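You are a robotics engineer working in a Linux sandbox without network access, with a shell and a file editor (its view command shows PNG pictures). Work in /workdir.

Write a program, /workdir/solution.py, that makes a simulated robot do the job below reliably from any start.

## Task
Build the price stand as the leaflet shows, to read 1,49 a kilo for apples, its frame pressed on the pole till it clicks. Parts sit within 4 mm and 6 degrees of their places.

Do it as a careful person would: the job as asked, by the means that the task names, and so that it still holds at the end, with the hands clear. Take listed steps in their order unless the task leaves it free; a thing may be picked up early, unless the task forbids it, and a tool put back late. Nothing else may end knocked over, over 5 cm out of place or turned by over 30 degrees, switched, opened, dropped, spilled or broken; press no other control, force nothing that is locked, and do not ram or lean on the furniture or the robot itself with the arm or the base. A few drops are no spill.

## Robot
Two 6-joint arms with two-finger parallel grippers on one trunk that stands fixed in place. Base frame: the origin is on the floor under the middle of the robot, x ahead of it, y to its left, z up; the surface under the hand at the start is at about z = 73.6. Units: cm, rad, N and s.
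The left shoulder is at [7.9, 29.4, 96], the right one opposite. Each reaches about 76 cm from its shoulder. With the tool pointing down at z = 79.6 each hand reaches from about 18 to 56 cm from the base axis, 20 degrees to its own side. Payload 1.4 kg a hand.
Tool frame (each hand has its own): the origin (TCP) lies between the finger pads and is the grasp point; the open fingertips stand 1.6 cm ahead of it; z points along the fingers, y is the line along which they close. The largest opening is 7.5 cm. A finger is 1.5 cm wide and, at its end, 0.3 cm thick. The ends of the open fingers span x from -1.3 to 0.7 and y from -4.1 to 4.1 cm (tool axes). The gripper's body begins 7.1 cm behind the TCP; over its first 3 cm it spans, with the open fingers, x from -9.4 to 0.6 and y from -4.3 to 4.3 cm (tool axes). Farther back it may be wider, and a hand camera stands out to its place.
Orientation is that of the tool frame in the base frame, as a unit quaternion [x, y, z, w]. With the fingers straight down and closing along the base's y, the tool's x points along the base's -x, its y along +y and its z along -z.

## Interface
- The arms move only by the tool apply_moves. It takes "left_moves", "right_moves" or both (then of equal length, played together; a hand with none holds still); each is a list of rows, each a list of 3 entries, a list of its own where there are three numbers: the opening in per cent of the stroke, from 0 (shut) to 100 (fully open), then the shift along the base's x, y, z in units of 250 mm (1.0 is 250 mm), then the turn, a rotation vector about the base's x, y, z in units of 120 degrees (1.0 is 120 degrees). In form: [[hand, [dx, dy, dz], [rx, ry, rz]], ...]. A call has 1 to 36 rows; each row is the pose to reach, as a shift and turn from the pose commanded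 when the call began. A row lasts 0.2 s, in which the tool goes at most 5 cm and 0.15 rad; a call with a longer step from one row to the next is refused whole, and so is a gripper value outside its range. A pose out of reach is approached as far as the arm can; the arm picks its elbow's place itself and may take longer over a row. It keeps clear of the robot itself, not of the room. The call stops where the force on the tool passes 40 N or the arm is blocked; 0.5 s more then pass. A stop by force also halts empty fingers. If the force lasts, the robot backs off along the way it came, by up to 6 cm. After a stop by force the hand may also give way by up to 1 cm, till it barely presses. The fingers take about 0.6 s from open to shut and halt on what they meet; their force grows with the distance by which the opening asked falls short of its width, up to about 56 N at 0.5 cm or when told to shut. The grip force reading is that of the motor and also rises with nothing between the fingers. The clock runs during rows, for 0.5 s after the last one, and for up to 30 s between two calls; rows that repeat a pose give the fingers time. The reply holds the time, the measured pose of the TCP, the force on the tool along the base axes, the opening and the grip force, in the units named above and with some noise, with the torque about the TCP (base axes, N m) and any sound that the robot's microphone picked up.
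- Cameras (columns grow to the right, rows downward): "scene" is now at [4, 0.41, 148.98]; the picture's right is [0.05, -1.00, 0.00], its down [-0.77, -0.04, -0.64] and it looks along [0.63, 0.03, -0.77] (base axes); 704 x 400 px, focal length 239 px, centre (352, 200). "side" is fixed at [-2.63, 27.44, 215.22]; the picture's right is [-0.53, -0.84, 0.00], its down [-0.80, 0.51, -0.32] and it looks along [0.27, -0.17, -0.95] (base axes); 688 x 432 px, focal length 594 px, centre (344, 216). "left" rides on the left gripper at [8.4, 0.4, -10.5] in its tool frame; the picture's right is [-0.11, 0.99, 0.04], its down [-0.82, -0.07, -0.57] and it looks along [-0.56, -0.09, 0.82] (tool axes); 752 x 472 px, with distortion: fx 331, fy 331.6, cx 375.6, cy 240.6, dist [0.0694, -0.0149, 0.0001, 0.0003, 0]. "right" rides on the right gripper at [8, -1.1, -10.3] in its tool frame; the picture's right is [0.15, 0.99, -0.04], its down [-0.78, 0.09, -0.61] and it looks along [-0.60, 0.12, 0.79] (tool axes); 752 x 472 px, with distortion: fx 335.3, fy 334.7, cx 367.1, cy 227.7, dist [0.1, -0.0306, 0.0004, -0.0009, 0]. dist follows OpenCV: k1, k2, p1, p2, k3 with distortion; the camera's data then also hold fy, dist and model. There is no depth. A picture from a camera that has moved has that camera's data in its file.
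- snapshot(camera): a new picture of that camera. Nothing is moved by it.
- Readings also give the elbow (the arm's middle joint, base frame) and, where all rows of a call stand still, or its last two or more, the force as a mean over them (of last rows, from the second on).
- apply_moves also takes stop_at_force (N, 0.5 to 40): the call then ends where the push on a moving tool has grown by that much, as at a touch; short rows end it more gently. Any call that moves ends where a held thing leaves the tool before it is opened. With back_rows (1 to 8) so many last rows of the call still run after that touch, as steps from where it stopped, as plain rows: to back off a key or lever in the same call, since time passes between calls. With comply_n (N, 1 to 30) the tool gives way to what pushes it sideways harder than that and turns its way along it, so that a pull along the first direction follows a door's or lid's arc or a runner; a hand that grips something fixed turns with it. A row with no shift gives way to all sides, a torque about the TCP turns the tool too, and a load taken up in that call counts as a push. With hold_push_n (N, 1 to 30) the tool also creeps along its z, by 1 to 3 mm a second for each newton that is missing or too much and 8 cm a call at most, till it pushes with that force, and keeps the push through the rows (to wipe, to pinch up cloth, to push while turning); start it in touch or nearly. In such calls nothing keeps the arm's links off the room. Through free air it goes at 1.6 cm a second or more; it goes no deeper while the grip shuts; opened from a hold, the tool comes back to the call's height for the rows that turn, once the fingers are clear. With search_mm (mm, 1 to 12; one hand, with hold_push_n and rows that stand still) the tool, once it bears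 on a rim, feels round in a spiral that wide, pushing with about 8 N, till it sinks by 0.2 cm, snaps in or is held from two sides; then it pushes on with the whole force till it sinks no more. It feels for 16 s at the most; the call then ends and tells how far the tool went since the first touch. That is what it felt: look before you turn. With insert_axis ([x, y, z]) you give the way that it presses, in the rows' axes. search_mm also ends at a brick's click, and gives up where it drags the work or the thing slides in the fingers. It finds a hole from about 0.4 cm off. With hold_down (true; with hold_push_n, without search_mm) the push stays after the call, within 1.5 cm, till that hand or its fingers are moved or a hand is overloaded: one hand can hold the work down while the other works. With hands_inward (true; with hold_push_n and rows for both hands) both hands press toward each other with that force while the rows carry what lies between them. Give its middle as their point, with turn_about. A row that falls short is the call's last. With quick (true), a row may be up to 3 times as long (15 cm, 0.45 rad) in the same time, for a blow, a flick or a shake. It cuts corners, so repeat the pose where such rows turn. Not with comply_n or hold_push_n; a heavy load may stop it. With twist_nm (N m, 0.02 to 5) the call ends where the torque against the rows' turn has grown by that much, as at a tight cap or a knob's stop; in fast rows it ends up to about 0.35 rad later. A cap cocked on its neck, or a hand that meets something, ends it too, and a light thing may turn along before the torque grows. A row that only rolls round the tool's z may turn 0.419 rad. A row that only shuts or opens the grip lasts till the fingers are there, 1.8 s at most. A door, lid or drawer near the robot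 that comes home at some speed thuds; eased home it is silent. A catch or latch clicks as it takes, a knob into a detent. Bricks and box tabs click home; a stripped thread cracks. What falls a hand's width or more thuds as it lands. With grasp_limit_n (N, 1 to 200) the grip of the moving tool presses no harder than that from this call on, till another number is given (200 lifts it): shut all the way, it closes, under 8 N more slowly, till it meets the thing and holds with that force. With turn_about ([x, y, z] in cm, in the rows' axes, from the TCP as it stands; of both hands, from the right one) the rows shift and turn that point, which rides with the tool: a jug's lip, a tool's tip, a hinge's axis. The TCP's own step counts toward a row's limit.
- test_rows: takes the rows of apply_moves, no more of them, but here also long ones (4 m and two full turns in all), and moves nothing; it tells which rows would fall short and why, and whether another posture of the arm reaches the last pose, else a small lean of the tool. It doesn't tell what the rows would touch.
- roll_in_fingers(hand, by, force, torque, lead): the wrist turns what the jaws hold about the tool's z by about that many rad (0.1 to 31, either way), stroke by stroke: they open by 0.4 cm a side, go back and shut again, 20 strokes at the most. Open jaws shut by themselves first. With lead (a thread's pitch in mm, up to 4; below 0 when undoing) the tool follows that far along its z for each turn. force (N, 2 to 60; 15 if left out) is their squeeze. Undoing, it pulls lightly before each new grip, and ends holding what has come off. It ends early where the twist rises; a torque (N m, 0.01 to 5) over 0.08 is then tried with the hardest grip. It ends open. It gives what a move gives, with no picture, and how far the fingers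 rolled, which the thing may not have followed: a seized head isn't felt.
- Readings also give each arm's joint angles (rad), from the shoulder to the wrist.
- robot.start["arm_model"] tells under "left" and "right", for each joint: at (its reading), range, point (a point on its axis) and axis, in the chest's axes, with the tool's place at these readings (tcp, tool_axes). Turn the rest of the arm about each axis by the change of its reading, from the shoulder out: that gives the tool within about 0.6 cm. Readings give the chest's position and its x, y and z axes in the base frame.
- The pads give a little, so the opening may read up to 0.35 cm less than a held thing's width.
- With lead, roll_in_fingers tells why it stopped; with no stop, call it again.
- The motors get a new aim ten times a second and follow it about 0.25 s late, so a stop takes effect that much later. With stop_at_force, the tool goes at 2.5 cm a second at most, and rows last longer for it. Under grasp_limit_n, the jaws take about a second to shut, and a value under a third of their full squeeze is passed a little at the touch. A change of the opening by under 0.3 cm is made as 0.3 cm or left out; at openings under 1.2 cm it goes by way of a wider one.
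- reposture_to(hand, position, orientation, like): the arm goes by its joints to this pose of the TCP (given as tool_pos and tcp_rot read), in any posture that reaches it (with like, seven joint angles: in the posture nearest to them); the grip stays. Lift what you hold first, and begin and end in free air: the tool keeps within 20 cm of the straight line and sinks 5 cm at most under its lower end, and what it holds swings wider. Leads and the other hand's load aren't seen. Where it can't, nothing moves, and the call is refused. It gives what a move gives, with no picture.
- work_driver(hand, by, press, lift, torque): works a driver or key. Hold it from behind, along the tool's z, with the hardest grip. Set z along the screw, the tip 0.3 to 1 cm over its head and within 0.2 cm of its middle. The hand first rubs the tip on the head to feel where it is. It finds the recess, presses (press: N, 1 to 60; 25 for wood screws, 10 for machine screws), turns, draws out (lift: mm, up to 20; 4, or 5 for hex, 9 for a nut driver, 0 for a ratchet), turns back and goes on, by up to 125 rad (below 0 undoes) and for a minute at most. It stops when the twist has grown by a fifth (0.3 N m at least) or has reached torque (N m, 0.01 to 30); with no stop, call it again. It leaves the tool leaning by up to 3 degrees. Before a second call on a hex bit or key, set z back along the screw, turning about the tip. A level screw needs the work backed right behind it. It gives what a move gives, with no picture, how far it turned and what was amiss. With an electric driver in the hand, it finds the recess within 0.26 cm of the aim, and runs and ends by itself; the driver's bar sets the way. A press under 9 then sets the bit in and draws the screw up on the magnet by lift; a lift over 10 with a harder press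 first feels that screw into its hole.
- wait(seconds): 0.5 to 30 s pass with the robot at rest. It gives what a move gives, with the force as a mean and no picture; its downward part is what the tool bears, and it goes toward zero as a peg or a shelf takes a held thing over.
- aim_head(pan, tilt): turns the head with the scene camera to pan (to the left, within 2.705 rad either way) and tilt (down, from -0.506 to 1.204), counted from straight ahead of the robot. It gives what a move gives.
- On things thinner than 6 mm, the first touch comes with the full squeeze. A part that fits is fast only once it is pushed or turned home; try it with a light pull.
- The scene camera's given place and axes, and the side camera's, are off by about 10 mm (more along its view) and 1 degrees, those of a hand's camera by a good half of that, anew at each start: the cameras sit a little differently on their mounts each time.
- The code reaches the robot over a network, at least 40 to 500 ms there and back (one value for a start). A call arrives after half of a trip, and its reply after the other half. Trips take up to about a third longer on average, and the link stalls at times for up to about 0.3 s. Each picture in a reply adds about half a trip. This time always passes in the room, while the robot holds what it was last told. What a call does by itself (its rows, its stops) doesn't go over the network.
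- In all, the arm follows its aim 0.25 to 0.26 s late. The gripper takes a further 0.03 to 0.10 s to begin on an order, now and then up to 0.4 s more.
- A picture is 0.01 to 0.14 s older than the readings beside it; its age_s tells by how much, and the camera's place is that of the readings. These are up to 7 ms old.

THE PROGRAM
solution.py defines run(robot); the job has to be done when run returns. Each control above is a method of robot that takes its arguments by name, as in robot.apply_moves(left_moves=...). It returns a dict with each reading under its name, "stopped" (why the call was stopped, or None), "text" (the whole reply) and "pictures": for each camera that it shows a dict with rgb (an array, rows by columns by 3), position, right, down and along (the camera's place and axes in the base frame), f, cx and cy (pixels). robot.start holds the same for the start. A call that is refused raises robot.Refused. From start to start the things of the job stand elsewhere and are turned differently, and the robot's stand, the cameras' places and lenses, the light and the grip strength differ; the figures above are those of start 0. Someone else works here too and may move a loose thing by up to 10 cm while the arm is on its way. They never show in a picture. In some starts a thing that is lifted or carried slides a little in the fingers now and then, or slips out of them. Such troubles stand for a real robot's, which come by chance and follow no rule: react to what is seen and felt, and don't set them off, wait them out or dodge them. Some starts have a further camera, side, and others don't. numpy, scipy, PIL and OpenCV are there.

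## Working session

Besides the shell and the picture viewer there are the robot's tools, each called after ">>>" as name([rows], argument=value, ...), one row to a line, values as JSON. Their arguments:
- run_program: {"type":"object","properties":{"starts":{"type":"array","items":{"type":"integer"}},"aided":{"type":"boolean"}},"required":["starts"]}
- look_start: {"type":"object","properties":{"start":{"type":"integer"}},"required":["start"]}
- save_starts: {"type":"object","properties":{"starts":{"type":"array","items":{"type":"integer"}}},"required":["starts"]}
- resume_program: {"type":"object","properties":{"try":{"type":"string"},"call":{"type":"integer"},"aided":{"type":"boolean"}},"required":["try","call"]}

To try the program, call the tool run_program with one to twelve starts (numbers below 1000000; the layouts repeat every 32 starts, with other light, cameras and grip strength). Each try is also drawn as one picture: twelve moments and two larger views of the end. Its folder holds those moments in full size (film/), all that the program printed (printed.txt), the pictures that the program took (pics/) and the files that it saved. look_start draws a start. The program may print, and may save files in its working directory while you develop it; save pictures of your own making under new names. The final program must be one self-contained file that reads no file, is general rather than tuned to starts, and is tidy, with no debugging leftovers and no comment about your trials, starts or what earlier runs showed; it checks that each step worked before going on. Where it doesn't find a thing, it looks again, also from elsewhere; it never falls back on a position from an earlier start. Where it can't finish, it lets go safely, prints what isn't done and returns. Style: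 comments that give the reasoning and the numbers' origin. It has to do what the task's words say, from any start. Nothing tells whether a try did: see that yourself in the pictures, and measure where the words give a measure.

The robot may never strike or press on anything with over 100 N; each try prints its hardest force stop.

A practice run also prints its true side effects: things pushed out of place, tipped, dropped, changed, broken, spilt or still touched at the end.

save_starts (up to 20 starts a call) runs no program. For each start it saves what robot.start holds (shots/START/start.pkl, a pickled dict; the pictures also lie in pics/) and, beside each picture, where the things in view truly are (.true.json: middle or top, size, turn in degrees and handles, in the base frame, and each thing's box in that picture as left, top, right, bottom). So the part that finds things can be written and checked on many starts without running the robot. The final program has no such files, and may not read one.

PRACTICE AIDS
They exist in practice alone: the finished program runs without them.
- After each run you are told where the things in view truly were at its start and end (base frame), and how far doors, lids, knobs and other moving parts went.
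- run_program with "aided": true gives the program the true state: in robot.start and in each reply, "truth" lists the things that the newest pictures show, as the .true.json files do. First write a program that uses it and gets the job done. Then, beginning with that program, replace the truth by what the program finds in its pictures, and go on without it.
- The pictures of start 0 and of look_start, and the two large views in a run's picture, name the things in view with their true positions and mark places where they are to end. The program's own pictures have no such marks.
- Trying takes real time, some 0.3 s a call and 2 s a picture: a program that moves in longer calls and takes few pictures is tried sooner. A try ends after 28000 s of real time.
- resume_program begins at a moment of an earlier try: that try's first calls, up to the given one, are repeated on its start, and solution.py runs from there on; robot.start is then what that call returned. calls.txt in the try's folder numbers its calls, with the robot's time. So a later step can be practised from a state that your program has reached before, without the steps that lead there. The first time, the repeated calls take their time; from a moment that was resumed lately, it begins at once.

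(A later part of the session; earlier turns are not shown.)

```bash
cd /workdir && cat src/c_vision.py src/d_world.py
```

```text
# ------------------------------------------------------------- edge fitting

class Shape:
    """A rigid thing made of boxes (x0, x1, y0, y1, z0, z1, rounding), with
    points along the edges that the boxes really form together."""

    def __init__(self, boxes, scale=1.0, step=0.4):
        boxes = np.array(boxes, float) * scale
        self.lo, self.hi = boxes[:, 0:6:2], boxes[:, 1:6:2]
        eye, found = np.eye(3), []
        for k, (lo, hi) in enumerate(zip(self.lo, self.hi)):
            for a in range(3):
                b, c = (a + 1) % 3, (a + 2) % 3
                length = hi[a] - lo[a]
                # Long edges are sampled thinly, so that short ones count too.
                n = int(np.ceil(min(length / step, 2.2 * np.sqrt(length / step))))
                for sb, sc in ((-1, -1), (-1, 1), (1, -1), (1, 1)):
                    u = np.tile((1 + sb * eye[b] + sc * eye[c]) / 2, (n, 1))
                    u[:, a] = (np.arange(n) + 0.5) / n
                    found.append(np.c_[np.full(n, k), u,
                                       np.tile(np.r_[eye[a], sb * eye[b], sc * eye[c]], (n, 1))])
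        found = np.vstack(found)
        k, u = found[:, 0].astype(int), found[:, 1:4]
        points = self.lo[k] + u * (self.hi[k] - self.lo[k])
        n1, n2 = found[:, 7:10], found[:, 10:13]
        # An outer edge has solid in one of the four quadrants round it only.
        keep = ~np.any([self.holds(points + 0.02 * (i * n1 + j * n2))
                        for i, j in ((1, 1), (1, -1), (-1, 1))], axis=0)
        self.box, self.u = k[keep], u[keep]
        self.points, self.tangents = points[keep], found[keep, 4:7]
        self.n1, self.n2, self.round = n1[keep], n2[keep], boxes[k[keep], 6]
        self.middle = (self.lo.min(0) + self.hi.max(0)) / 2

    def holds(self, points):
        p = points[:, None]
        return np.any(np.all((p > self.lo) & (p < self.hi), axis=2), axis=1)

    def hides(self, eye, points, margin=0.0):
        """Which of the points lie behind the boxes, seen from the eye."""
        ray = points - eye
        ray = np.where(np.abs(ray) < 1e-9, 1e-9, ray)[:, None]
        a, b = (self.lo - margin - eye) / ray, (self.hi + margin - eye) / ray
        enter, leave = np.minimum(a, b).max(2), np.maximum(a, b).min(2)
        return np.any((enter < leave) & (enter < 1) & (leave > 0), axis=1)

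    def edges(self, eye):
        """Visible edge points, their tangents, weights and numbers. An outline
        lies where the line of sight grazes the rounding; a crease between two
        visible faces is fainter and counts less."""
        sight = eye - self.points
        sight /= norm(sight, axis=1)[:, None]
        f1, f2 = np.sum(sight * self.n1, 1), np.sum(sight * self.n2, 1)
        outline = (f1 > 0) != (f2 > 0)
        both = self.n1 + self.n2
        out = np.abs(f2)[:, None] * self.n1 + np.abs(f1)[:, None] * self.n2
        out = np.where(outline[:, None], out, both)
        out /= np.maximum(norm(out, axis=1), 1e-9)[:, None]
        points = self.points + self.round[:, None] * (out - both)
        i = np.flatnonzero(outline | (np.minimum(f1, f2) > 0.12))
        i = i[~self.hides(eye, self.points[i] + 0.01 * both[i])]
        weight = np.where(outline[i], 1.0, np.where(self.round[i] > 0.1, 0.1, 0.5))
        return points[i], self.tangents[i], weight, i


class Outline:
    """Polylines in space that are always in plain view."""

    def __init__(self, lines, step=0.15):
        parts = []
        for line in lines:
            for a, b in zip(line, line[1:]):
                n = int(np.clip(norm(b - a) / step, 2, 14))
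                t = (np.arange(n)[:, None] + 1) / (n + 1)
                parts.append(np.c_[a + t * (b - a), np.tile(unit(b - a), (n, 1))])
        self.points, self.tangents = np.hsplit(np.vstack(parts), 2)
        self.middle = self.points.mean(0)

    def hides(self, eye, points, margin=0.0):
        return np.zeros(len(points), bool)

    def edges(self, eye):
        return self.points, self.tangents, np.ones(len(self.points)), np.arange(len(self.points))


class Solid:
    """The convex hull of some corners; it only hides things."""

    def __init__(self, corners):
        self.planes = ConvexHull(corners).equations

    def hides(self, eye, points, margin=0.0):
        outside, closing = self.planes @ np.r_[eye, 1] - margin, (eye - points) @ self.planes[:, :3].T
        t = outside / np.where(np.abs(closing) < 1e-9, 1e-9, closing)
        return np.where(closing > -1e-9, t, 0).max(1).clip(0) < np.where(closing > -1e-9, 1, t).min(1).clip(None, 1)


class Balls:
    """Balls (x, y, z, radius); they only hide things."""

    def __init__(self, balls):
        self.balls = np.asarray(balls, float)

    def hides(self, eye, points, margin=0.0):
        ray, to = points - eye, self.balls[:, :3] - eye
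        t = np.clip(ray @ to.T / np.sum(ray ** 2, axis=1)[:, None], 0, 1)
        return np.any(norm(t[..., None] * ray[:, None] - to, axis=2) < self.balls[:, 3] + margin, axis=1)


class View:
    """A picture freed of distortion, with its gradients."""

    def __init__(self, picture):
        self.focal = vec(picture["f"], picture.get("fy", picture["f"]))
        self.centre = vec(picture["cx"], picture["cy"])
        self.rgb = np.ascontiguousarray(picture["rgb"])
        self.height, self.width = self.rgb.shape[:2]
        self.free = np.zeros((self.height, self.width), np.uint8)
        self.free[3:-3, 3:-3] = 1
        if "dist" in picture:
            K = np.eye(3)
            K[[0, 1], [0, 1]], K[:2, 2] = self.focal, self.centre
            maps = cv2.initUndistortRectifyMap(K, np.asarray(picture["dist"], float), None, K,
                                               (self.width, self.height), cv2.CV_32FC1)
            self.rgb = cv2.remap(self.rgb, *maps, cv2.INTER_CUBIC, borderMode=cv2.BORDER_REPLICATE)
            self.free = cv2.remap(self.free, *maps, cv2.INTER_NEAREST)
        # Gradients are taken relative to the local brightness, so that edges on
        # dark parts count, whatever the exposure.
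        image = cv2.GaussianBlur(self.rgb.astype(np.float32), (0, 0), 0.6)
        level = cv2.GaussianBlur(image.mean(2), (0, 0), 5)[..., None] + 0.25 * image.mean()
        self.gx = cv2.Sobel(image, cv2.CV_32F, 1, 0) / (8 * level)
        self.gy = cv2.Sobel(image, cv2.CV_32F, 0, 1) / (8 * level)
        self.maps = {}

    def project(self, points):
        """Pixels of points given in the camera's axes."""
        return points[..., :2] / np.maximum(points[..., 2:], 0.5) * self.focal + self.centre

    def rays(self, pixels):
        flat = (np.asarray(pixels, float) - self.centre) / self.focal
        return np.concatenate([flat, np.ones_like(flat[..., :1])], axis=-1)

    def usable(self, pixels):
        x = np.clip(np.round(pixels[..., 0]), 0, self.width - 1).astype(int)
        y = np.clip(np.round(pixels[..., 1]), 0, self.height - 1).astype(int)
        return self.free[y, x] > 0

    def sample(self, image, pixels):
        pixels = pixels.astype(np.float32)
        return cv2.remap(image, pixels[..., 0], pixels[..., 1], cv2.INTER_LINEAR)

    def profile(self, pixels, normals, reach):
        """Edge strength along each normal, in half pixels out to the reach."""
        steps = np.arange(-2 * reach - 1, 2 * reach + 2) / 2
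        along = np.c_[-normals[:, 1], normals[:, 0]]
        line = pixels[:, None] + steps[None, :, None] * normals[:, None]
        gx, gy = (sum(self.sample(g, line + k * along[:, None]) for k in (-1.5, 0, 1.5)) / 3
                  for g in (self.gx, self.gy))
        nx, ny = normals[:, 0, None, None], normals[:, 1, None, None]
        across, askew = norm(gx * nx + gy * ny, axis=2), norm(gy * nx - gx * ny, axis=2)
        return steps, np.maximum(across - askew, 0) * self.usable(line)

    def edge_maps(self, spread):
        """For 12 directions, how well an edge within `spread` px matches."""
        if spread not in self.maps:
            gx, gy = (cv2.GaussianBlur(g, (0, 0), 0.8) for g in (self.gx, self.gy))
            xx, xy, yy = (gx * gx).sum(2), (gx * gy).sum(2), (gy * gy).sum(2)
            size, angle = np.sqrt(xx + yy), np.arctan2(2 * xy, xx - yy) / 2
            good = size ** 2 / (size ** 2 + (2 * EDGE) ** 2) * self.free
            maps = []
            for k in range(12):
                m = good * np.exp(-(wrap(angle - k * np.pi / 12, np.pi) / 0.25) ** 2)
                m = cv2.dilate(m.astype(np.float32), np.ones((spread | 1, spread | 1), np.uint8))
                m = cv2.GaussianBlur(m, (0, 0), spread / 2)
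                maps.append(np.where(self.free > 0, m, 0.2).astype(np.float32))
            self.maps[spread] = np.stack(maps)
        return self.maps[spread]


EDGE = 0.025    # relative gradient of a faint but real edge; grain stays under half of it


class Fit:
    """Least squares over the poses of cameras and things. Edges seen in the
    pictures and soft ties between poses (what the readings say) pull on them."""

    def __init__(self):
        self.poses = {"base": np.eye(4)}
        self.views, self.bodies, self.ties, self.blocks = {}, {}, [], []
        self.found = {}

    def add_view(self, name, view, M):
        self.views[name], self.poses[name] = view, M

    def add_body(self, name, shape, M, on=None, views=None):
        """A thing to look for. With `on` it rides rigidly on that other pose."""
        self.bodies[name] = (shape, on or name, inv(self.poses[on]) @ M if on else np.eye(4), views)
        if not on:
            self.poses[name] = M

    def add_block(self, shape, M, margin, on="base", views=None):
        """A thing that only hides others."""
        self.blocks.append((shape, on, inv(self.poses[on]) @ M, margin, views))

    def tie(self, a, b, sigma, relative=None, at=None):
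        """Holds b near its pose relative to a: sigma is three lengths and three
        angles, in b's axes or in those of the pose `at` that rides on b."""
        relative = inv(self.poses[a]) @ self.poses[b] if relative is None else relative
        weight = np.diag(1 / np.asarray(sigma, float))
        self.ties.append((a, b, inv(relative), weight if at is None else weight @ adjoint(inv(at))))

    def place(self, name):
        if name in self.bodies:
            return self.poses[self.bodies[name][1]] @ self.bodies[name][2]
        return self.poses[name]

    def visible(self, v, name, M=None):
        """Edge points of a body in a view: in its carrier's and the camera's
        axes, pixels, normals, weights and numbers."""
        view, camera = self.views[v], self.poses[v]
        shape, _, offset, _ = self.bodies[name]
        M = self.place(name) if M is None else M
        points, tangents, weight, index = shape.edges(apply(inv(M), camera[:3, 3]))
        seen = inv(camera) @ M
        local = apply(seen, points)
        pixels = view.project(local)
        step = view.project(local + 0.05 * tangents @ seen[:3, :3].T) - pixels
        length = norm(step, axis=1)
        # An edge that points almost at the camera has no direction in the picture.
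        keep = view.usable(pixels) & (local[:, 2] > 2) & (length * local[:, 2] > 0.0125 * view.focal[0])
        others = [(b[0], self.place(n), 0.04) for n, b in self.bodies.items()
                  if n != name and (b[3] is None or v in b[3])]
        others += [(b[0], self.poses[b[1]] @ b[2], b[3]) for b in self.blocks if b[4] is None or v in b[4]]
        for other, at, margin in others:
            i = np.flatnonzero(keep)
            into = inv(at)
            keep[i] = ~other.hides(apply(into, camera[:3, 3]), apply(into @ M, points[i]), margin)
        normals = np.c_[-step[:, 1], step[:, 0]] / np.maximum(length, 1e-9)[:, None]
        return [x[keep] for x in (apply(offset, points), local, pixels, normals, weight, index)]

    def rate(self, name, poses, spread=3):
        """How well a body's edges match at each of many poses that show it from
        much the same side as its present one."""
        shape, _, offset, views = self.bodies[name]
        hits, total = np.zeros(len(poses)), 8
        for v in views or self.views:
            view = self.views[v]
            points, _, _, _, weight, index = self.visible(v, name)
            every = len(points) // 120 + 1
            points, weight, index = apply(inv(offset), points[::every]), weight[::every], index[::every]
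            seen = inv(self.poses[v]) @ poses
            pixels = view.project(apply(seen, points))
            step = view.project(apply(seen, points + 0.05 * shape.tangents[index])) - pixels
            k = np.round(np.arctan2(step[..., 0], -step[..., 1]) * 12 / np.pi).astype(int) % 12
            x, y = np.moveaxis(np.clip(pixels + 0.5, 0, [view.width - 1, view.height - 1]).astype(int), -1, 0)
            hits, total = hits + view.edge_maps(spread)[k, y, x] @ weight, total + weight.sum()
        return hits / total

    def match(self, reach):
        """Pairs each visible edge point with the likeliest edge on its normal."""
        self.found = {}
        for v, view in self.views.items():
            for name, (_, _, _, views) in self.bodies.items():
                if views is not None and v not in views:
                    continue
                points, _, pixels, normals, weight, index = self.visible(v, name)
                if not len(points):
                    continue
                steps, s = view.profile(pixels, normals, reach)
                peak = (s[:, 1:-1] >= s[:, :-2]) & (s[:, 1:-1] > s[:, 2:]) & (s[:, 1:-1] > 0.4 * EDGE)
                good = s[:, 1:-1] / (s[:, 1:-1] + 2 * EDGE)
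                k = np.argmax(peak * good * np.exp(-(steps[1:-1] / reach) ** 2), axis=1)
                i = np.arange(len(k))
                a, b, c = s[i, k], s[i, k + 1], s[i, k + 2]
                offset = steps[k + 1] + np.clip((a - c) / np.minimum(a - 2 * b + c, -1e-9), -1, 1) / 4
                strength = peak[i, k] * b ** 2 / (b ** 2 + EDGE ** 2)
                self.found[v, name] = dict(points=points, normals=normals, weight=weight, index=index,
                                           target=pixels + offset[:, None] * normals,
                                           strength=strength, miss=-offset)

    def solve(self, reaches=(6, 4, 3, 2, 2)):
        names = [n for n in self.poses if n != "base"]
        slot = {n: slice(6 * i, 6 * i + 6) for i, n in enumerate(names)}
        for reach in reaches:
            self.match(reach)
            for soft in (reach / 2, reach / 3, reach / 4):
                H, g = 1e-6 * np.eye(6 * len(names)), np.zeros(6 * len(names))
                for residual, jacobians in self.terms(soft):
                    jacobians = [(slot[n], J) for n, J in jacobians if n in slot]
                    for i, Ji in jacobians:
                        g[i] += Ji.T @ residual
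                        for j, Jj in jacobians:
                            H[i, j] += Ji.T @ Jj
                step = -np.linalg.solve(H, g)
                for n in names:
< truncated lines 295-320 >
...or m in ms)
        hits = sum(np.sum(m["weight"] * m["strength"] * np.exp(-m["miss"] ** 2)) for m in ms)
        return hits / max(total, 8), total


def search(fit, v, names, doubt, rng, best):
    """Coarse search for the camera's true pose. It is swung at random round what
    it sees, each such try is slid across the picture, and the slide becomes a turn."""
    view, camera, hits = fit.views[v], fit.poses[v], []
    seen = [fit.visible(v, n) for n in names]
    local, normals, weight = (np.concatenate([s[k] for s in seen]) for k in (1, 3, 4))
    if len(local) < 8:
        return []
    every, reach = len(local) // 150 + 1, int(10 + 40 * doubt)
    local, normals, weight = local[::every], normals[::every], weight[::every]
    k = np.round(np.arctan2(normals[:, 1], normals[:, 0]) * 12 / np.pi).astype(int) % 12
    maps, slides, middle = view.edge_maps(5), np.arange(-reach, reach + 1, 2), local.mean(0)
    for size in np.linspace(0, 1.3, int(20 + 80 * doubt)) ** 0.5:
        x = size * doubt * rng.normal(size=4)
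        change = shift(*0.7 * x[3] * unit(middle)) @ turn(0.04 * x[:3], middle)
        pixels = view.project(apply(inv(change), local))
        # A turn of the camera moves the picture's rim farther than its middle.
        gain = 1 + view.rays(pixels)[:, :2] ** 2
        x = np.clip(pixels[:, :1] + gain[:, :1] * slides + 0.5, 0, view.width - 1).astype(int)
        y = np.clip(pixels[:, 1:] + gain[:, 1:] * slides + 0.5, 0, view.height - 1).astype(int)
        score = np.tensordot(weight / weight.sum(), maps[k[:, None, None], y[:, :, None], x[:, None, :]], 1)
        score -= 0.05 * (slides[:, None] ** 2 + slides ** 2) / reach ** 2
        i, j = np.unravel_index(score.argmax(), score.shape)
        hits.append((score[i, j], camera @ change @ turn([slides[i] / view.focal[1], -slides[j] / view.focal[0], 0])))
    return [M for _, M in sorted(hits, key=lambda hit: -hit[0])[:best]]


def best_of(fit, starts, reaches=(6, 4, 3, 2), names=(None,), view=None):
    """Solves the fit from several sets of first guesses and keeps the best: each
    named thing counts alike, with the matches that it has beyond chance."""
    origin, results = dict(fit.poses), []
    for guess in starts:
        fit.poses = {**origin, **guess}
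        fit.solve(reaches)
        strain = sum(r @ r for (r, _), _ in zip(fit.terms(1), fit.ties))
        results.append(([fit.quality(n, view) for n in names], strain, fit.poses))
    qualities, strains, poses = zip(*results)
    share, count = np.transpose(qualities)
    matches = (share - 0.3) * count / (count.max(1, keepdims=True) + 8)
    fit.poses = poses[np.argmax(matches.mean(0) - 0.003 * np.array(strains))]
    return fit.solve((2, 2))


# ---------------------------------------------------------------- the things
# Boxes (x0, x1, y0, y1, z0, z1, rounding), measured by fitting them to close
# pictures. All parts share one scale, which is found at each start. A part's
# origin is the middle of its bottom; its front looks along -y.

def block(x, y, z0, z1, rounding=0.03, at=(0, 0)):
    return [[at[0] - x, at[0] + x, at[1] - y, at[1] + y, z0, z1, rounding]]


def ring(outer, inner, z0, z1, at=(0, 0)):
    (X, Y), (x, y) = outer, inner
    return [b for s in (-1, 1) for b in block((X - x) / 2, Y, z0, z1, at=(at[0] + s * (X + x) / 2, at[1]))
            + block(x, (Y - y) / 2, z0, z1, at=(at[0], at[1] + s * (Y + y) / 2))]


def frame_boxes():
    """Socket, floor, back wall, middle wall, front lip, then the posts."""
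    boxes = [[-9.45, 9.45, *b] for b in ([-1.08, 1.1, 2, 2.75], [0.65, 0.94, 2.75, 7.4],
                                         [-0.26, 0.16, 2.75, 6.63], [-1.08, -0.77, 2.75, 3.3])]
    for x in (-4.6, 0, 4.6):
        boxes += [[x - 0.245, x + 0.245, -0.77, -0.26, 2.75, 5.82], [x - 0.55, x + 0.55, -1.08, -0.77, 3.3, 5.82]]
    for s in (-1, 1):
        boxes += [[*sorted([s * 9.45, s * inner]), *b] for inner, b in (
            (9.05, [0.16, 0.65, 2.75, 7.4]), (9.0, [-0.77, -0.26, 2.75, 5.82]), (8.65, [-1.08, -0.77, 3.3, 5.82]))]
    return ring((1.09, 1.09), (0.535, 0.535), 0, 2) + [b + [0.04] for b in boxes]


SLOTS = [(x, y) for y in (-4, 4) for x in (-7.2, 0, 7.2)]
POLE_HOLDER, CARD_HOLDER, PEG = (11.3, 0), (-3, 4.25), (-3, -3.57)
PLATES = ("foot", "board", "rack")
BOXES = {
    "foot": block(6.5, 6.5, 0, 0.8, 0.37) + ring((1.297, 1.297), (0.735, 0.735), 0.8, 3.19),
    "pole": block(0.7, 0.7, 0, 7, 0.05) + block(0.5, 0.5, 7, 8.6, 0.1),
    "frame": frame_boxes(),
    "tile": block(2, 0.2, 0, 5.8),
    "card": block(9, 0.2, 0, 12.5),
    "board": block(13.5, 6, 0, 1, 0.17) + ring((9.75, 0.78), (9.25, 0.3), 1, 3.35, CARD_HOLDER)
    + ring((1.6, 1.6), (0.85, 0.85), 1, 3, POLE_HOLDER) + block(0.5, 0.5, 1, 2.6, at=PEG),
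    "rack": block(10.5, 6, 0, 1, 0.18) + [b for at in SLOTS for b in ring((2.65, 0.77), (2.18, 0.32), 1, 2.8, at)],
    "leaflet": block(21, 0.2, 0, 28) + [[-20.1, 20.1, -0.25, 0, z - 0.05, z + 0.05, 0] for z in (0.9, 12.9, 25)]
    + [[x - 0.05, x + 0.05, -0.25, 0, 0.9, 25, 0] for x in np.linspace(-20.1, 20.1, 5)],     # its printed lines
}
# Fewer and fuller boxes, for keeping clear.
HULLS = {
    **BOXES,
    "foot": BOXES["foot"][:1] + block(1.3, 1.3, 0.8, 3.2),
    "frame": block(1.09, 1.09, 0, 2) + block(9.45, 1.09, 2, 5.82) + block(9.45, 0.6, 5.82, 7.4, at=(0, 0.34)),
    "board": BOXES["board"][:1] + BOXES["board"][-1:] + block(9.75, 0.78, 1, 3.35, at=CARD_HOLDER)
    + block(1.6, 1.6, 1, 3, at=POLE_HOLDER),
    "rack": BOXES["rack"][:1] + [b for at in SLOTS for b in block(2.65, 0.77, 1, 2.8, at=at)],
    "leaflet": block(21.5, 7, 0, 28.5, at=(0, 6.3)),
}
# The robot's own platform, the mast of its head and the feet of its arms.
TRUNK = [[-12, 16.7, -45, 45, 60, 89.5], [-9, 3, -5, 5, 89, 160], [2, 10, 26, 34, 89, 97], [2, 10, -34, -26, 89, 97]]


class Joint:
    """Where a part belongs: its seat on its parent, that deep under the rim.

    The fits have half a millimetre of play, less than the arms can hit. So a part
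    finds the opening by touch, on a `way` of x, y, height over the rim, share of
    the tilt about its corner, and yaw. The way overshoots by some millimetres,
    which the soft arm takes up."""

    def __init__(self, parent, seat, depth, way, corner=0, tilt=(0, 0)):
        self.parent, self.seat, self.depth = parent, seat, depth
        self.way, self.corner, self.tilt = way, vec(corner, 0, 0), vec(*tilt, 0)

    def poses(self, scale):
        """The way as poses in the seat's axes."""
        return [shift(x, y, z + self.depth * scale) @ turn(share * self.tilt + yaw * UP, scale * self.corner)
                for x, y, z, share, yaw in self.way]


def pocket(x):
    """A tile comes tilted and off to one side, slides down along the middle wall
    till its low corner is in, is drawn sideways against the post and set upright."""
    return Joint("frame", (x, -0.515, 2.75), 3.07, corner=-2, tilt=(0.04, -0.2), way=[
        (0.75, -0.3, 1.3, 1, -0.04), (0.75, -0.3, -0.15, 1, -0.04), (0.75, 0.6, -0.25, 1, -0.04),
        (0.6, 0.6, -0.65, 1, -0.04), (-0.7, 0.6, -0.7, 1, -0.04), (-0.7, 0.6, -0.65, 0.65, 0.04),
        (-0.4, 0.4, -1.2, 0, 0.02), (0, 0.1, -1.6, 0, 0)])


# A square peg rubs round on the rim, ever wider and harder, till it drops in.
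SPIRAL = [(0, 0, 0.6, 0, 0), (0, 0, -0.25, 0, 0),
          *[(r * np.cos(15 * np.pi * r), r * np.sin(15 * np.pi * r), -0.1 - r, 0, 0) for r in np.linspace(0.2, 0.6, 19)],
          (0, 0, -0.7, 0, 0), (0, 0, -1.2, 0, 0)]
# In the leaflet's order.
JOINTS = {
    "foot": Joint("table", (0, 0, 0), 0, [(0, 0, 1.5, 0, 0)]),
    "pole": Joint("foot", (0, 0, 0.8), 2.39, SPIRAL),
    "frame": Joint("pole", (0, 0, 7), 1.6, SPIRAL),
    "tile one": pocket(-6.9), "tile four": pocket(-2.3), "tile nine": pocket(2.3), "tile kilo": pocket(6.9),
    # The card comes up against the tiles' backs, then slides down along the back wall.
    "card": Joint("frame", (0, 0.405, 2.75), 4.65, corner=9, tilt=(0, 0.085), way=[
        (-0.8, 0.15, 1.8, 1, 0), (-0.8, 0.15, -0.2, 1, 0), (-0.8, -0.8, -0.3, 1, 0), (-0.8, -0.8, -0.9, 1, 0),
        (-0.8, 0.6, -0.95, 1, 0), (-0.8, 0.6, -1.4, 1, 0), (0.7, 0.5, -1.45, 1, 0), (0.5, 0.3, -1.8, 0, 0),
        (0, 0, -2.2, 0, 0)]),
}


def kind_of(name):
    return name.split()[0]


class World:
    """Where the things are believed to be, and the room that they leave."""

    def __init__(self, scale, table, poses=(), rests=()):
        self.scale, self.table = scale, table
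        self.shapes = {kind: Shape(boxes, self.size(kind)) for kind, boxes in BOXES.items()}
        self.poses = dict(poses)
        self.rests = dict(rests)    # name: (what it rests on, how loosely, its seat there if it has one)

    def size(self, name):
        return 1 if name == "leaflet" else self.scale

    def shape(self, name):
        return self.shapes[kind_of(name)]

    def at(self, x, y, z):
        """A shift given in the parts' nominal measures."""
        return shift(x * self.scale, y * self.scale, z * self.scale)

    def level(self, M):
        """The nearest pose that stands flat on the table."""
        return shift(*M[:2, 3], self.table) @ rz(yaw_of(M))

    def hull(self, name):
        return np.array(HULLS[kind_of(name)])[:, :6] * self.size(name)

    def middle(self, name):
        return apply(self.poses[name], self.shape(name).middle)

    def over(self, name, points):
        """Which of the points are over a thing's plate."""
        return np.all(abs(apply(inv(self.poses[name]), points)[..., :2]) < self.hull(name)[0, [1, 3]], axis=-1)

    def ground(self, points):
        """The height of the table, or of the plate, under each point."""
        return self.table + sum(self.over(n, points) * self.hull(n)[0, 5] for n in PLATES if n in self.poses)

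    def move(self, name, M):
        """Puts a thing elsewhere, with all that rests on it."""
        for other, (parent, _, _) in self.rests.items():
            if parent == name and other in self.poses:
                self.move(other, M @ inv(self.poses[name]) @ self.poses[other])
        self.poses[name] = M

    def update(self, poses):
        for name in sorted(poses, key=lambda n: -len(self.family(n))):
            self.move(name, poses[name])

    def settle(self, name, M):
        """Notes a thing as resting loosely where it was found."""
        self.move(name, M)
        if name in PLATES or name == "leaflet":
            self.rests[name] = ("table", ON_TABLE if name in PLATES else LYING, None)
            return
        plate = next((n for n in PLATES if n in self.poses and self.over(n, self.middle(name))), "table")
        self.rests[name] = (plate, STANDING if M[2, 2] > 0.9 else LYING, None)

    def family(self, name):
        """A thing and all that rests on it."""
        return [name] + [n for other, rest in self.rests.items() if rest[0] == name for n in self.family(other)]

    def company(self, name):
        """All that rests, directly or not, on the same thing as this one."""
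        parent = self.rests[name][0]
        return self.company(parent) if parent in self.poses else self.family(name)

    def balls(self, name, M=np.eye(4), radius=0.2):
        """Small balls along the edges of a thing's hull."""
        points = []
        for box in self.hull(name):
            lo, hi = box[0::2] + radius, np.maximum(box[1::2] - radius, box[0::2] + radius)
            axes = [np.linspace(a, b, int(np.ceil((b - a) / 2.5 - 0.1)) + 1) for a, b in zip(lo, hi)]
            points += list(np.transpose(grid(*axes)))
        return placed(M, np.c_[points, np.full(len(points), radius)])

    def room(self, balls, without=(), only=None, table=True):
        """The least gap between the balls and the things, for each set of balls."""
        names = [n for n in only or self.poses if n not in without]
        boxes = [(self.poses[n], box) for n in names for box in self.hull(n)]
        gap = np.full(balls.shape[:-1], 9.0)
        if only is None:
            boxes += [(np.eye(4), np.array(box)) for box in TRUNK]
            if table:
                gap = np.minimum(gap, balls[..., 2] - balls[..., 3] - self.table)
        points, radii, gap = balls[..., :3].reshape(-1, 3), balls[..., 3].ravel(), gap.ravel()
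        for M, box in boxes:
            beyond = np.abs(apply(inv(M @ shift(*(box[0::2] + box[1::2]) / 2)), points)) - (box[1::2] - box[0::2]) / 2
            outside = np.maximum(beyond, 0)
            gap = np.minimum(gap, np.sqrt(np.einsum("ij,ij->i", outside, outside)) - radii)
        return gap.reshape(balls.shape[:-1]).min(-1)


def gap_between(a, b):
    """The least gap between two sets of balls."""
    squares = (np.sum(a[..., :3] ** 2, -1)[..., :, None] + np.sum(b[..., :3] ** 2, -1)[..., None, :]
               - 2 * a[..., :3] @ np.swapaxes(b[..., :3], -1, -2))
    return (np.sqrt(np.maximum(squares, 0)) - a[..., :, None, 3] - b[..., None, :, 3]).min((-1, -2))


def arm_gap(a, b):
    """The room between two arms' balls. The robot itself halts when links or
    hand bodies come within 4 cm of each other."""
    return np.minimum(gap_between(a, b), gap_between(a[..., :16, :], b[..., :16, :]) - 3.5)


def find_route(start, goal, room, rng):
    """Corners of a way in joint space on which `room` stays at 2 cm, or near the
    ends at what it is there. Corners are drawn round the two ends and between
    them, mostly with the shoulder drawn back, which lifts the hand."""
    reach = vec(40, 40, 35, 25, 20, 12)     # cm that a rad of each joint moves the hand
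    ends = np.minimum(room(np.array([start, goal])) - 0.25, 2)

    def length(a, b):
        return norm((b - a) * reach, axis=-1)

    def free(a, b):
        for step in (12, 1.5):
            path = np.linspace(a, b, int(length(a, b) / step) + 3)[1:-1]
            need = np.minimum(ends[0] + 0.1 * length(start, path), ends[1] + 0.1 * length(path, goal))
            if np.any(room(path) < np.minimum(need, 2)):
                return False
        return True

    if free(start, goal):
        return [goal]
    middles = start + rng.choice([0, 0, 0.25, 0.5, 0.75, 1, 1], (1000, 1)) * (goal - start)
    spread = rng.uniform(0.2, 1.6, (1000, 1)) * (rng.normal(size=(1000, 6)) * [0.25, 0.2, 0.3, 0.3, 0.25, 0.3]
                                                 - [0, 0.3, 0, 0, 0, 0])
    corners = np.clip(middles + spread, LOWEST + 0.1, HIGHEST - 0.1)
    corners = corners[room(corners) > 2.5]
    trees = [[start]], [[goal]]
    for corner in sorted(corners, key=lambda q: length(start, q) + length(q, goal))[::2]:
        ways = []
        for tree in trees:
            nearest = sorted(tree[1:], key=lambda way: length(way[-1], corner) + 10 * len(way))[:1]
            way = next((way + [corner] for way in tree[:1] + nearest if free(way[-1], corner)), None)
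            if way:
                tree.append(way)
                ways.append(way)
        if len(ways) == 2:
            return ways[0][1:] + ways[1][-2::-1]
    return None
```

```bash
cd /workdir && sed -n 290,325p src/c_vision.py; cat src/e_rig.py
```

```text
                        g[i] += Ji.T @ residual
                        for j, Jj in jacobians:
                            H[i, j] += Ji.T @ Jj
                step = -np.linalg.solve(H, g)
                for n in names:
                    self.poses[n] = self.poses[n] @ untwist(step[slot[n]])
        return self

    def terms(self, soft):
        for a, b, back, weight in self.ties:
            relative = inv(self.poses[a]) @ self.poses[b]
            yield weight @ twist(back @ relative), [(b, weight), (a, -weight @ adjoint(inv(relative)))]
        for (v, name), m in self.found.items():
            view, carrier = self.views[v], self.bodies[name][1]
            seen = inv(self.poses[v]) @ self.poses[carrier]
            local = apply(seen, m["points"])
            m["miss"] = np.sum((view.project(local) - m["target"]) * m["normals"], axis=1)
            # Neighbouring points err alike, so each counts as if 1 px uncertain.
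            w = np.sqrt(m["weight"] * m["strength"]) / (1 + (m["miss"] / (1.5 * soft)) ** 2)
            z = np.maximum(local[:, 2:], 0.5)
            d = m["normals"] * view.focal / z
            d = np.c_[d, -np.sum(d * local[:, :2], axis=1) / z[:, 0]] * w[:, None]
            e = d @ seen[:3, :3]
            yield w * m["miss"], [(v, -np.c_[d, np.cross(local, d)]),
                                  (carrier, np.c_[e, np.cross(m["points"], e)])]

    def quality(self, name=None, view=None):
        """Share of the visible edge points that have an edge within about a
        pixel, and their weighted number."""
        ms = [m for (v, n), m in self.found.items() if name in (None, n) and view in (None, v)]
        total = sum(m["weight"].sum() for m in ms)
        hits = sum(np.sum(m["weight"] * m["strength"] * np.exp(-m["miss"] ** 2)) for m in ms)
        return hits / max(total, 8), total


def search(fit, v, names, doubt, rng, best):
# ------------------------------------------------------- moving and looking
# How loosely a thing rests: standard deviations of three shifts and three turns.

ON_TABLE = (0.4, 0.4, 0.03, 0.003, 0.003, 0.03)
STANDING = (0.15, 0.15, 0.02, 0.04, 0.02, 0.04)
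LYING = (0.4, 0.4, 0.4, 0.05, 0.05, 0.05)
# Between the pads, in the tool's axes: a part can only slide and turn along them.
GRIPPED = (0.3, 0.04, 0.3, 0.012, 0.06, 0.012)
HEAD_READING = vec(1, 1, 1.5, 0.02, 0.02, 0.02)
TABLE = 73.6    # the nominal height; the robot may stand 1 cm higher or lower
# Shares of matching edge points. A right fit gives 0.6 to 0.9, clutter about 0.2,
# and a fit that has slipped by one edge up to 0.45.
SURE, FOUND = 0.62, 0.48
# The finger's outline that faces the hand camera: x, thickness behind the pad, z.
FINGER_LINE = np.array([[0.92, 1.99, -5.08], [0.76, 0.62, -1.4], [0.55, 0.26, 1.53], [0.55, 0, 1.53],
                        [-0.53, 0, 1.57], [-1.8, 0, 0.15], [-4.14, 0, -3.5]])
HAND_CORNERS = np.transpose(grid([-9.4, 0.8], [-6.2, 6.2], [-10, -6.6]))
# Swung outward, the arms hide nothing of the table from the head.
PARKED = {"left": vec(0.85, 0, 1.6, 1.2, 0, 0), "right": vec(-0.85, 0, 1.6, 1.2, 0, 0)}


class Rig:
    """Both arms, the cameras and what they have found out about the things."""

    def __init__(self, robot):
        self.robot = robot
        self.left, self.right = self.arms = Arm(robot, "left"), Arm(robot, "right")
        self.left.other, self.right.other = self.right, self.left
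        self.rng = np.random.default_rng(0)
        self.world = World(1.0, TABLE)
        self.daring = 0     # how much of the spare in the arms' balls is given up
        self.head, self.head_error = None, np.eye(4)    # its camera as read, and the true one in those axes

    def holder(self, name):
        return next((arm for arm in self.arms if arm.held == name), None)

    def place(self, name):
        """A thing's pose; a held one goes with its hand."""
        for arm in self.arms:
            if arm.held:
                self.world.move(arm.held, arm.tool @ arm.in_hand)
        return self.world.poses.get(name)

    def room(self, arm, q, width=None, without=(), alone=False):
        """The least gap round the arm at these joint angles, with what it holds
        or else with an empty hand of that width. `alone` leaves the other arm out."""
        self.place(None)
        if width is None:
            # A heavy part sways and sags, so it gets a millimetre more for each newton.
            load = self.world.balls(arm.held, arm.in_hand) + [0, 0, 0, 0.15 * arm.load] if arm.held else ()
            balls, without = arm.balls(q, max(arm.width, arm.opening), load), (arm.held, *without)
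        else:
            balls = arm.balls(q, width)
        balls[..., :16, 3] -= self.daring
        gap = self.world.room(balls, without)
        gap = np.minimum(gap, gap_between(balls[..., :2, :], balls[..., 9:, :]) + 1)
        if not alone:
            other = arm.other
            gap = np.minimum(gap, arm_gap(balls, other.balls(other.q, other.width)))
        return gap

    def strain(self, arm, tools, widths, without=(), alone=True):
        """The cost of each tool pose: it grows as slack and room run out."""
        q, slack = arm.joints(tools)
        cost, near = np.full(slack.shape, np.inf), slack > 0
        if near.any():
            room = self.room(arm, q[near], np.broadcast_to(widths, slack.shape)[near], without, alone)
            cost[near] = np.where(room > 0.1, 2 / (0.5 + slack[near]) + 0.4 / np.maximum(room, 0.1), np.inf)
        return cost

    def go(self, arm, goal):
        """Takes an arm to these joint angles on a free way."""
        route = find_route(arm.q, goal, lambda q: self.room(arm, q), self.rng)
        if route is None:
            raise Trouble(f"no free way for the {arm.side} arm")
        arm.travel(route)

    def park(self, arm):
        if np.abs(arm.q - PARKED[arm.side]).max() > 0.2:
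            self.go(arm, PARKED[arm.side])

    def hiders(self, arm, own):
        """The arm's parts as (shape, pose, margin), for its own camera or another."""
        fingers = [Solid(piece * [1, s, 1]) for piece in finger_corners(arm.width) for s in (1, -1)]
        parts = [(finger, arm.tool, 0.07 if own else 0.25) for finger in fingers] + [(Solid(HAND_CORNERS), arm.tool, 0.2)]
        return parts if own else parts + [(Balls(arm.balls(arm.q, arm.width)[:16]), np.eye(4), 0.3)]

    def face(self, arm, points, merit, distances, without=(), busy=None):
        """Takes the hand's camera to where it sees the points, if it can. `merit`
        rates the directions from the points to the camera. The other arm is left
        room to go on to the joint angles `busy`."""
        middle, other = np.mean(points, axis=0), arm.other
        azimuth, elevation, distance = grid(np.arange(24) * np.pi / 12, rad([8, 20, 32, 45, 60, 75]), distances)
        eyes = shift(*middle) @ rz(azimuth) @ ry(-elevation) @ shift(distance, 0, 0) @ ry(-np.pi / 2)
        # The fingers fill one half of the picture, so aim 17 degrees off its middle.
        tools = eyes[:, None] @ rz(np.arange(12) * np.pi / 6) @ rx(-0.29) @ inv(arm.mount)
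        q, slack = arm.joints(tools)
        self.place(None)
        hiders = self.hiders(other, False) + [
            (self.world.shape(n), M, 0) for n, M in self.world.poses.items() if n not in without]
        score = np.full(slack.shape, -np.inf)
        for i in np.flatnonzero(slack.max(1) > 1):
            eye = eyes[i, :3, 3]
            hidden = np.any([s.hides(apply(inv(M), eye), apply(inv(M), points), m) for s, M, m in hiders], axis=0)
            score[i] = merit(unit(eye - middle)) - 2 * hidden.mean() - 0.01 * distance[i]
        x, y, z = np.moveaxis(apply(inv(tools @ arm.mount), points), -1, 0)
        score -= 2 * np.mean((abs(x) > z) | (y < -0.62 * z) | (y > 0.05 * z), axis=-1)    # out of the free half
        score = np.where(slack > 1, score - 0.05 * norm(q - arm.q, axis=-1), -np.inf).ravel()
        q = q.reshape(-1, 6)[np.argsort(-score)[:np.isfinite(score).sum()]]
        q = q[arm_gap(arm.balls(q, arm.width), other.balls(other.q if busy is None else busy, STROKE)) > 3]
        for goal in q[self.room(arm, q) > 3][:12:2] if len(q) else ():
            route = find_route(arm.q, goal, lambda q: self.room(arm, q), self.rng)
            if route:
                arm.travel(route)
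                return True
        return False

    def calibrate(self, arm):
        """The camera's given place in the hand is about 0.5 cm off. Its own
        fingers show the true one, which is what grasping needs. Of two pictures
        with different backgrounds, the one that matches better is taken."""
        line, results = FINGER_LINE + [0, arm.width / 2, 0], []
        for view in (View(self.robot.start["pictures"][arm.side]), arm.snapshot()):
            fit = Fit()
            fit.add_view("camera", view, arm.given_mount)
            fit.tie("base", "camera", (0.4, 0.4, 0.7, 0.01, 0.01, 0.01))
            fit.add_body("fingers", Outline([line, line * [1, -1, 1]]), np.eye(4), on="base")
            best_of(fit, [{"camera": shift(x, y, z) @ arm.given_mount} for z in (-1.2, 0, 1.2)
                          for x, y in ((0, 0), (0.5, 0), (-0.5, 0), (0, 0.5), (0, -0.5))], (16, 8, 4, 2))
            results.append((fit.quality()[0], fit.poses["camera"]))
        quality, arm.mount = max(results, key=lambda result: result[0])
        self.note("calibrated", [r[0] for r in results], twist(inv(results[0][1]) @ results[1][1]))
        if quality < FOUND:
            raise Trouble(f"the {arm.side} camera doesn't show its fingers")

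    def scene(self, names, views, without=(), margin=0.3):
        """A fit of the cameras and the named things, tied as they rest. The other
        things only hide."""
        world, fit = self.world, Fit()
        self.place(None)
        fit.views = views
        if "scene" in views:
            fit.poses["scene"] = self.head @ self.head_error
            fit.tie("base", "scene", HEAD_READING, self.head)
        for arm in self.arms:
            fit.poses[arm.side] = arm.camera
            fit.tie("base", arm.side, arm.doubt * READING, at=inv(arm.mount))
            for own, seen_by in ((True, arm), (False, arm.other)):
                for shape, M, spare in self.hiders(arm, own):
                    fit.add_block(shape, M, spare, arm.side, [seen_by.side])
        for name, M in world.poses.items():
            if name in names:
                fit.add_body(name, world.shape(name), M)
            elif name not in without:
                fit.add_block(world.shape(name), M, margin)
        for name in names:
            parent, sigma, seat = world.rests[name]
            arm = next((arm for arm in self.arms if arm.side == parent), None)
            if arm:
                fit.tie(parent, name, GRIPPED, inv(arm.mount) @ arm.squared(), at=inv(arm.in_hand))
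            elif parent in names:
                fit.tie(parent, name, sigma, seat)
            else:
                fit.tie("base", name, sigma, world.level(world.poses[name]) if sigma is ON_TABLE else None)
        return fit

    def locate(self, fit, arms, more):
        """Finds the hands' cameras one after the other, by the resting things in
        their own pictures. A held part is left out of the onlooker's picture till
        the end, where it tells that part's direction well but not its distance."""
        views, fit.views, bodies = fit.views, {}, dict(fit.bodies)
        marks = [name for name in bodies if not self.holder(name)]
        for name in set(bodies) - set(marks):
            fit.add_body(name, self.world.shape(name), fit.poses[name], views=[self.holder(name).side])

        def moved(changes):
            return [{n: change @ fit.poses[n] for n in (v, arm.held) if n in fit.poses} for change in changes]

        for arm in sorted(arms, key=lambda arm: bool(arm.held)):
            v, doubt = arm.side, arm.doubt + more
            fit.views[v] = views[v]
            if marks:
                found = [fit.poses[v]] + search(fit, v, marks, doubt, self.rng, int(2 + 5 * doubt))
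                best_of(fit, moved(found @ inv(fit.poses[v])), (7, 4, 3), marks, v)
        fit.bodies = bodies
        if arm.held in bodies and len(arms) == 2 and doubt > 0.5:
            middle, eye = apply(fit.poses[arm.held], self.world.shape(arm.held).middle), fit.poses[arm.other.side]
            seen = [apply(eye @ inv(M), middle) for M in search(fit, arm.other.side, [arm.held], doubt, self.rng, 1)]
            best_of(fit, moved(shift(*spot - middle + depth * unit(spot - eye[:3, 3]))
                               for spot in [middle] + seen for depth in np.linspace(-1.8, 1.8, 7)), (6, 3), bodies)

    def look(self, arms, names, focus=()):
        """Fits new pictures from these hands and learns from them where the
        tools and the named things are. Those in focus may have slid a little.
        Each of them has to match, and so has each picture as a whole; if that
        isn't sure, the search is made again more widely."""
        views, results = {arm.side: arm.snapshot() for arm in arms}, []
        for more in (0, 0.8):
            fit = self.scene(names, views)
            self.locate(fit, arms, more)
            fit.solve((5, 3, 2))
            for name in focus:
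                best_of(fit, [{}] + [{name: M} for M in self.alternatives(fit, name, 3, 1 + more)], (3, 2), [name])
            shares = [fit.quality(name) for name in focus] + [fit.quality(view=v) for v in views]
            results.append((min([share for share, count in shares if count > 10], default=0), fit))
            if results[-1][0] > SURE:
                break
        share, fit = max(results, key=lambda result: result[0])
        self.last, self.shares = fit, [round(float(r[0]), 2) for r in results]
        if share < FOUND:
            raise Trouble(f"the {' and the '.join(focus or names)} can't be seen where expected")
        for arm in self.arms:
            arm.error = inv(forward(arm.side, arm.q)) @ fit.poses[arm.side] @ inv(arm.mount)
            if arm in arms and (len(arms) == 2 or names != [arm.held]):
                arm.checked = forward(arm.side, arm.q)
            if arm.held in names:
                arm.in_hand = inv(arm.tool) @ fit.poses[arm.held]
        self.world.update({name: fit.poses[name] for name in names})

    def alternatives(self, fit, name, count, spread=1):
        """Other likely poses of a thing within the play of its rest. Thin parts
        have pairs of close edges, between which a local fit can slip."""
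        _, _, _, weight = next(tie for tie in fit.ties if tie[1] == name)
        steps = self.rng.normal(size=(1500, 6)) * self.rng.uniform(0.3, 2.5 * spread, (1500, 1)) @ np.linalg.inv(weight).T
        poses = fit.poses[name] @ pose(Rotation.from_rotvec(steps[:, 3:]).as_matrix(), steps[:, :3])
        corners = self.world.balls(name)[:, :3]
        chosen = [fit.poses[name]]
        for M in poses[np.argsort(-fit.rate(name, poses))[:60]]:
            if len(chosen) <= count and norm(apply(np.array(chosen), corners) - apply(M, corners), axis=2).max(1).min() > 0.3:
                chosen.append(M)
        return chosen[1:]
```

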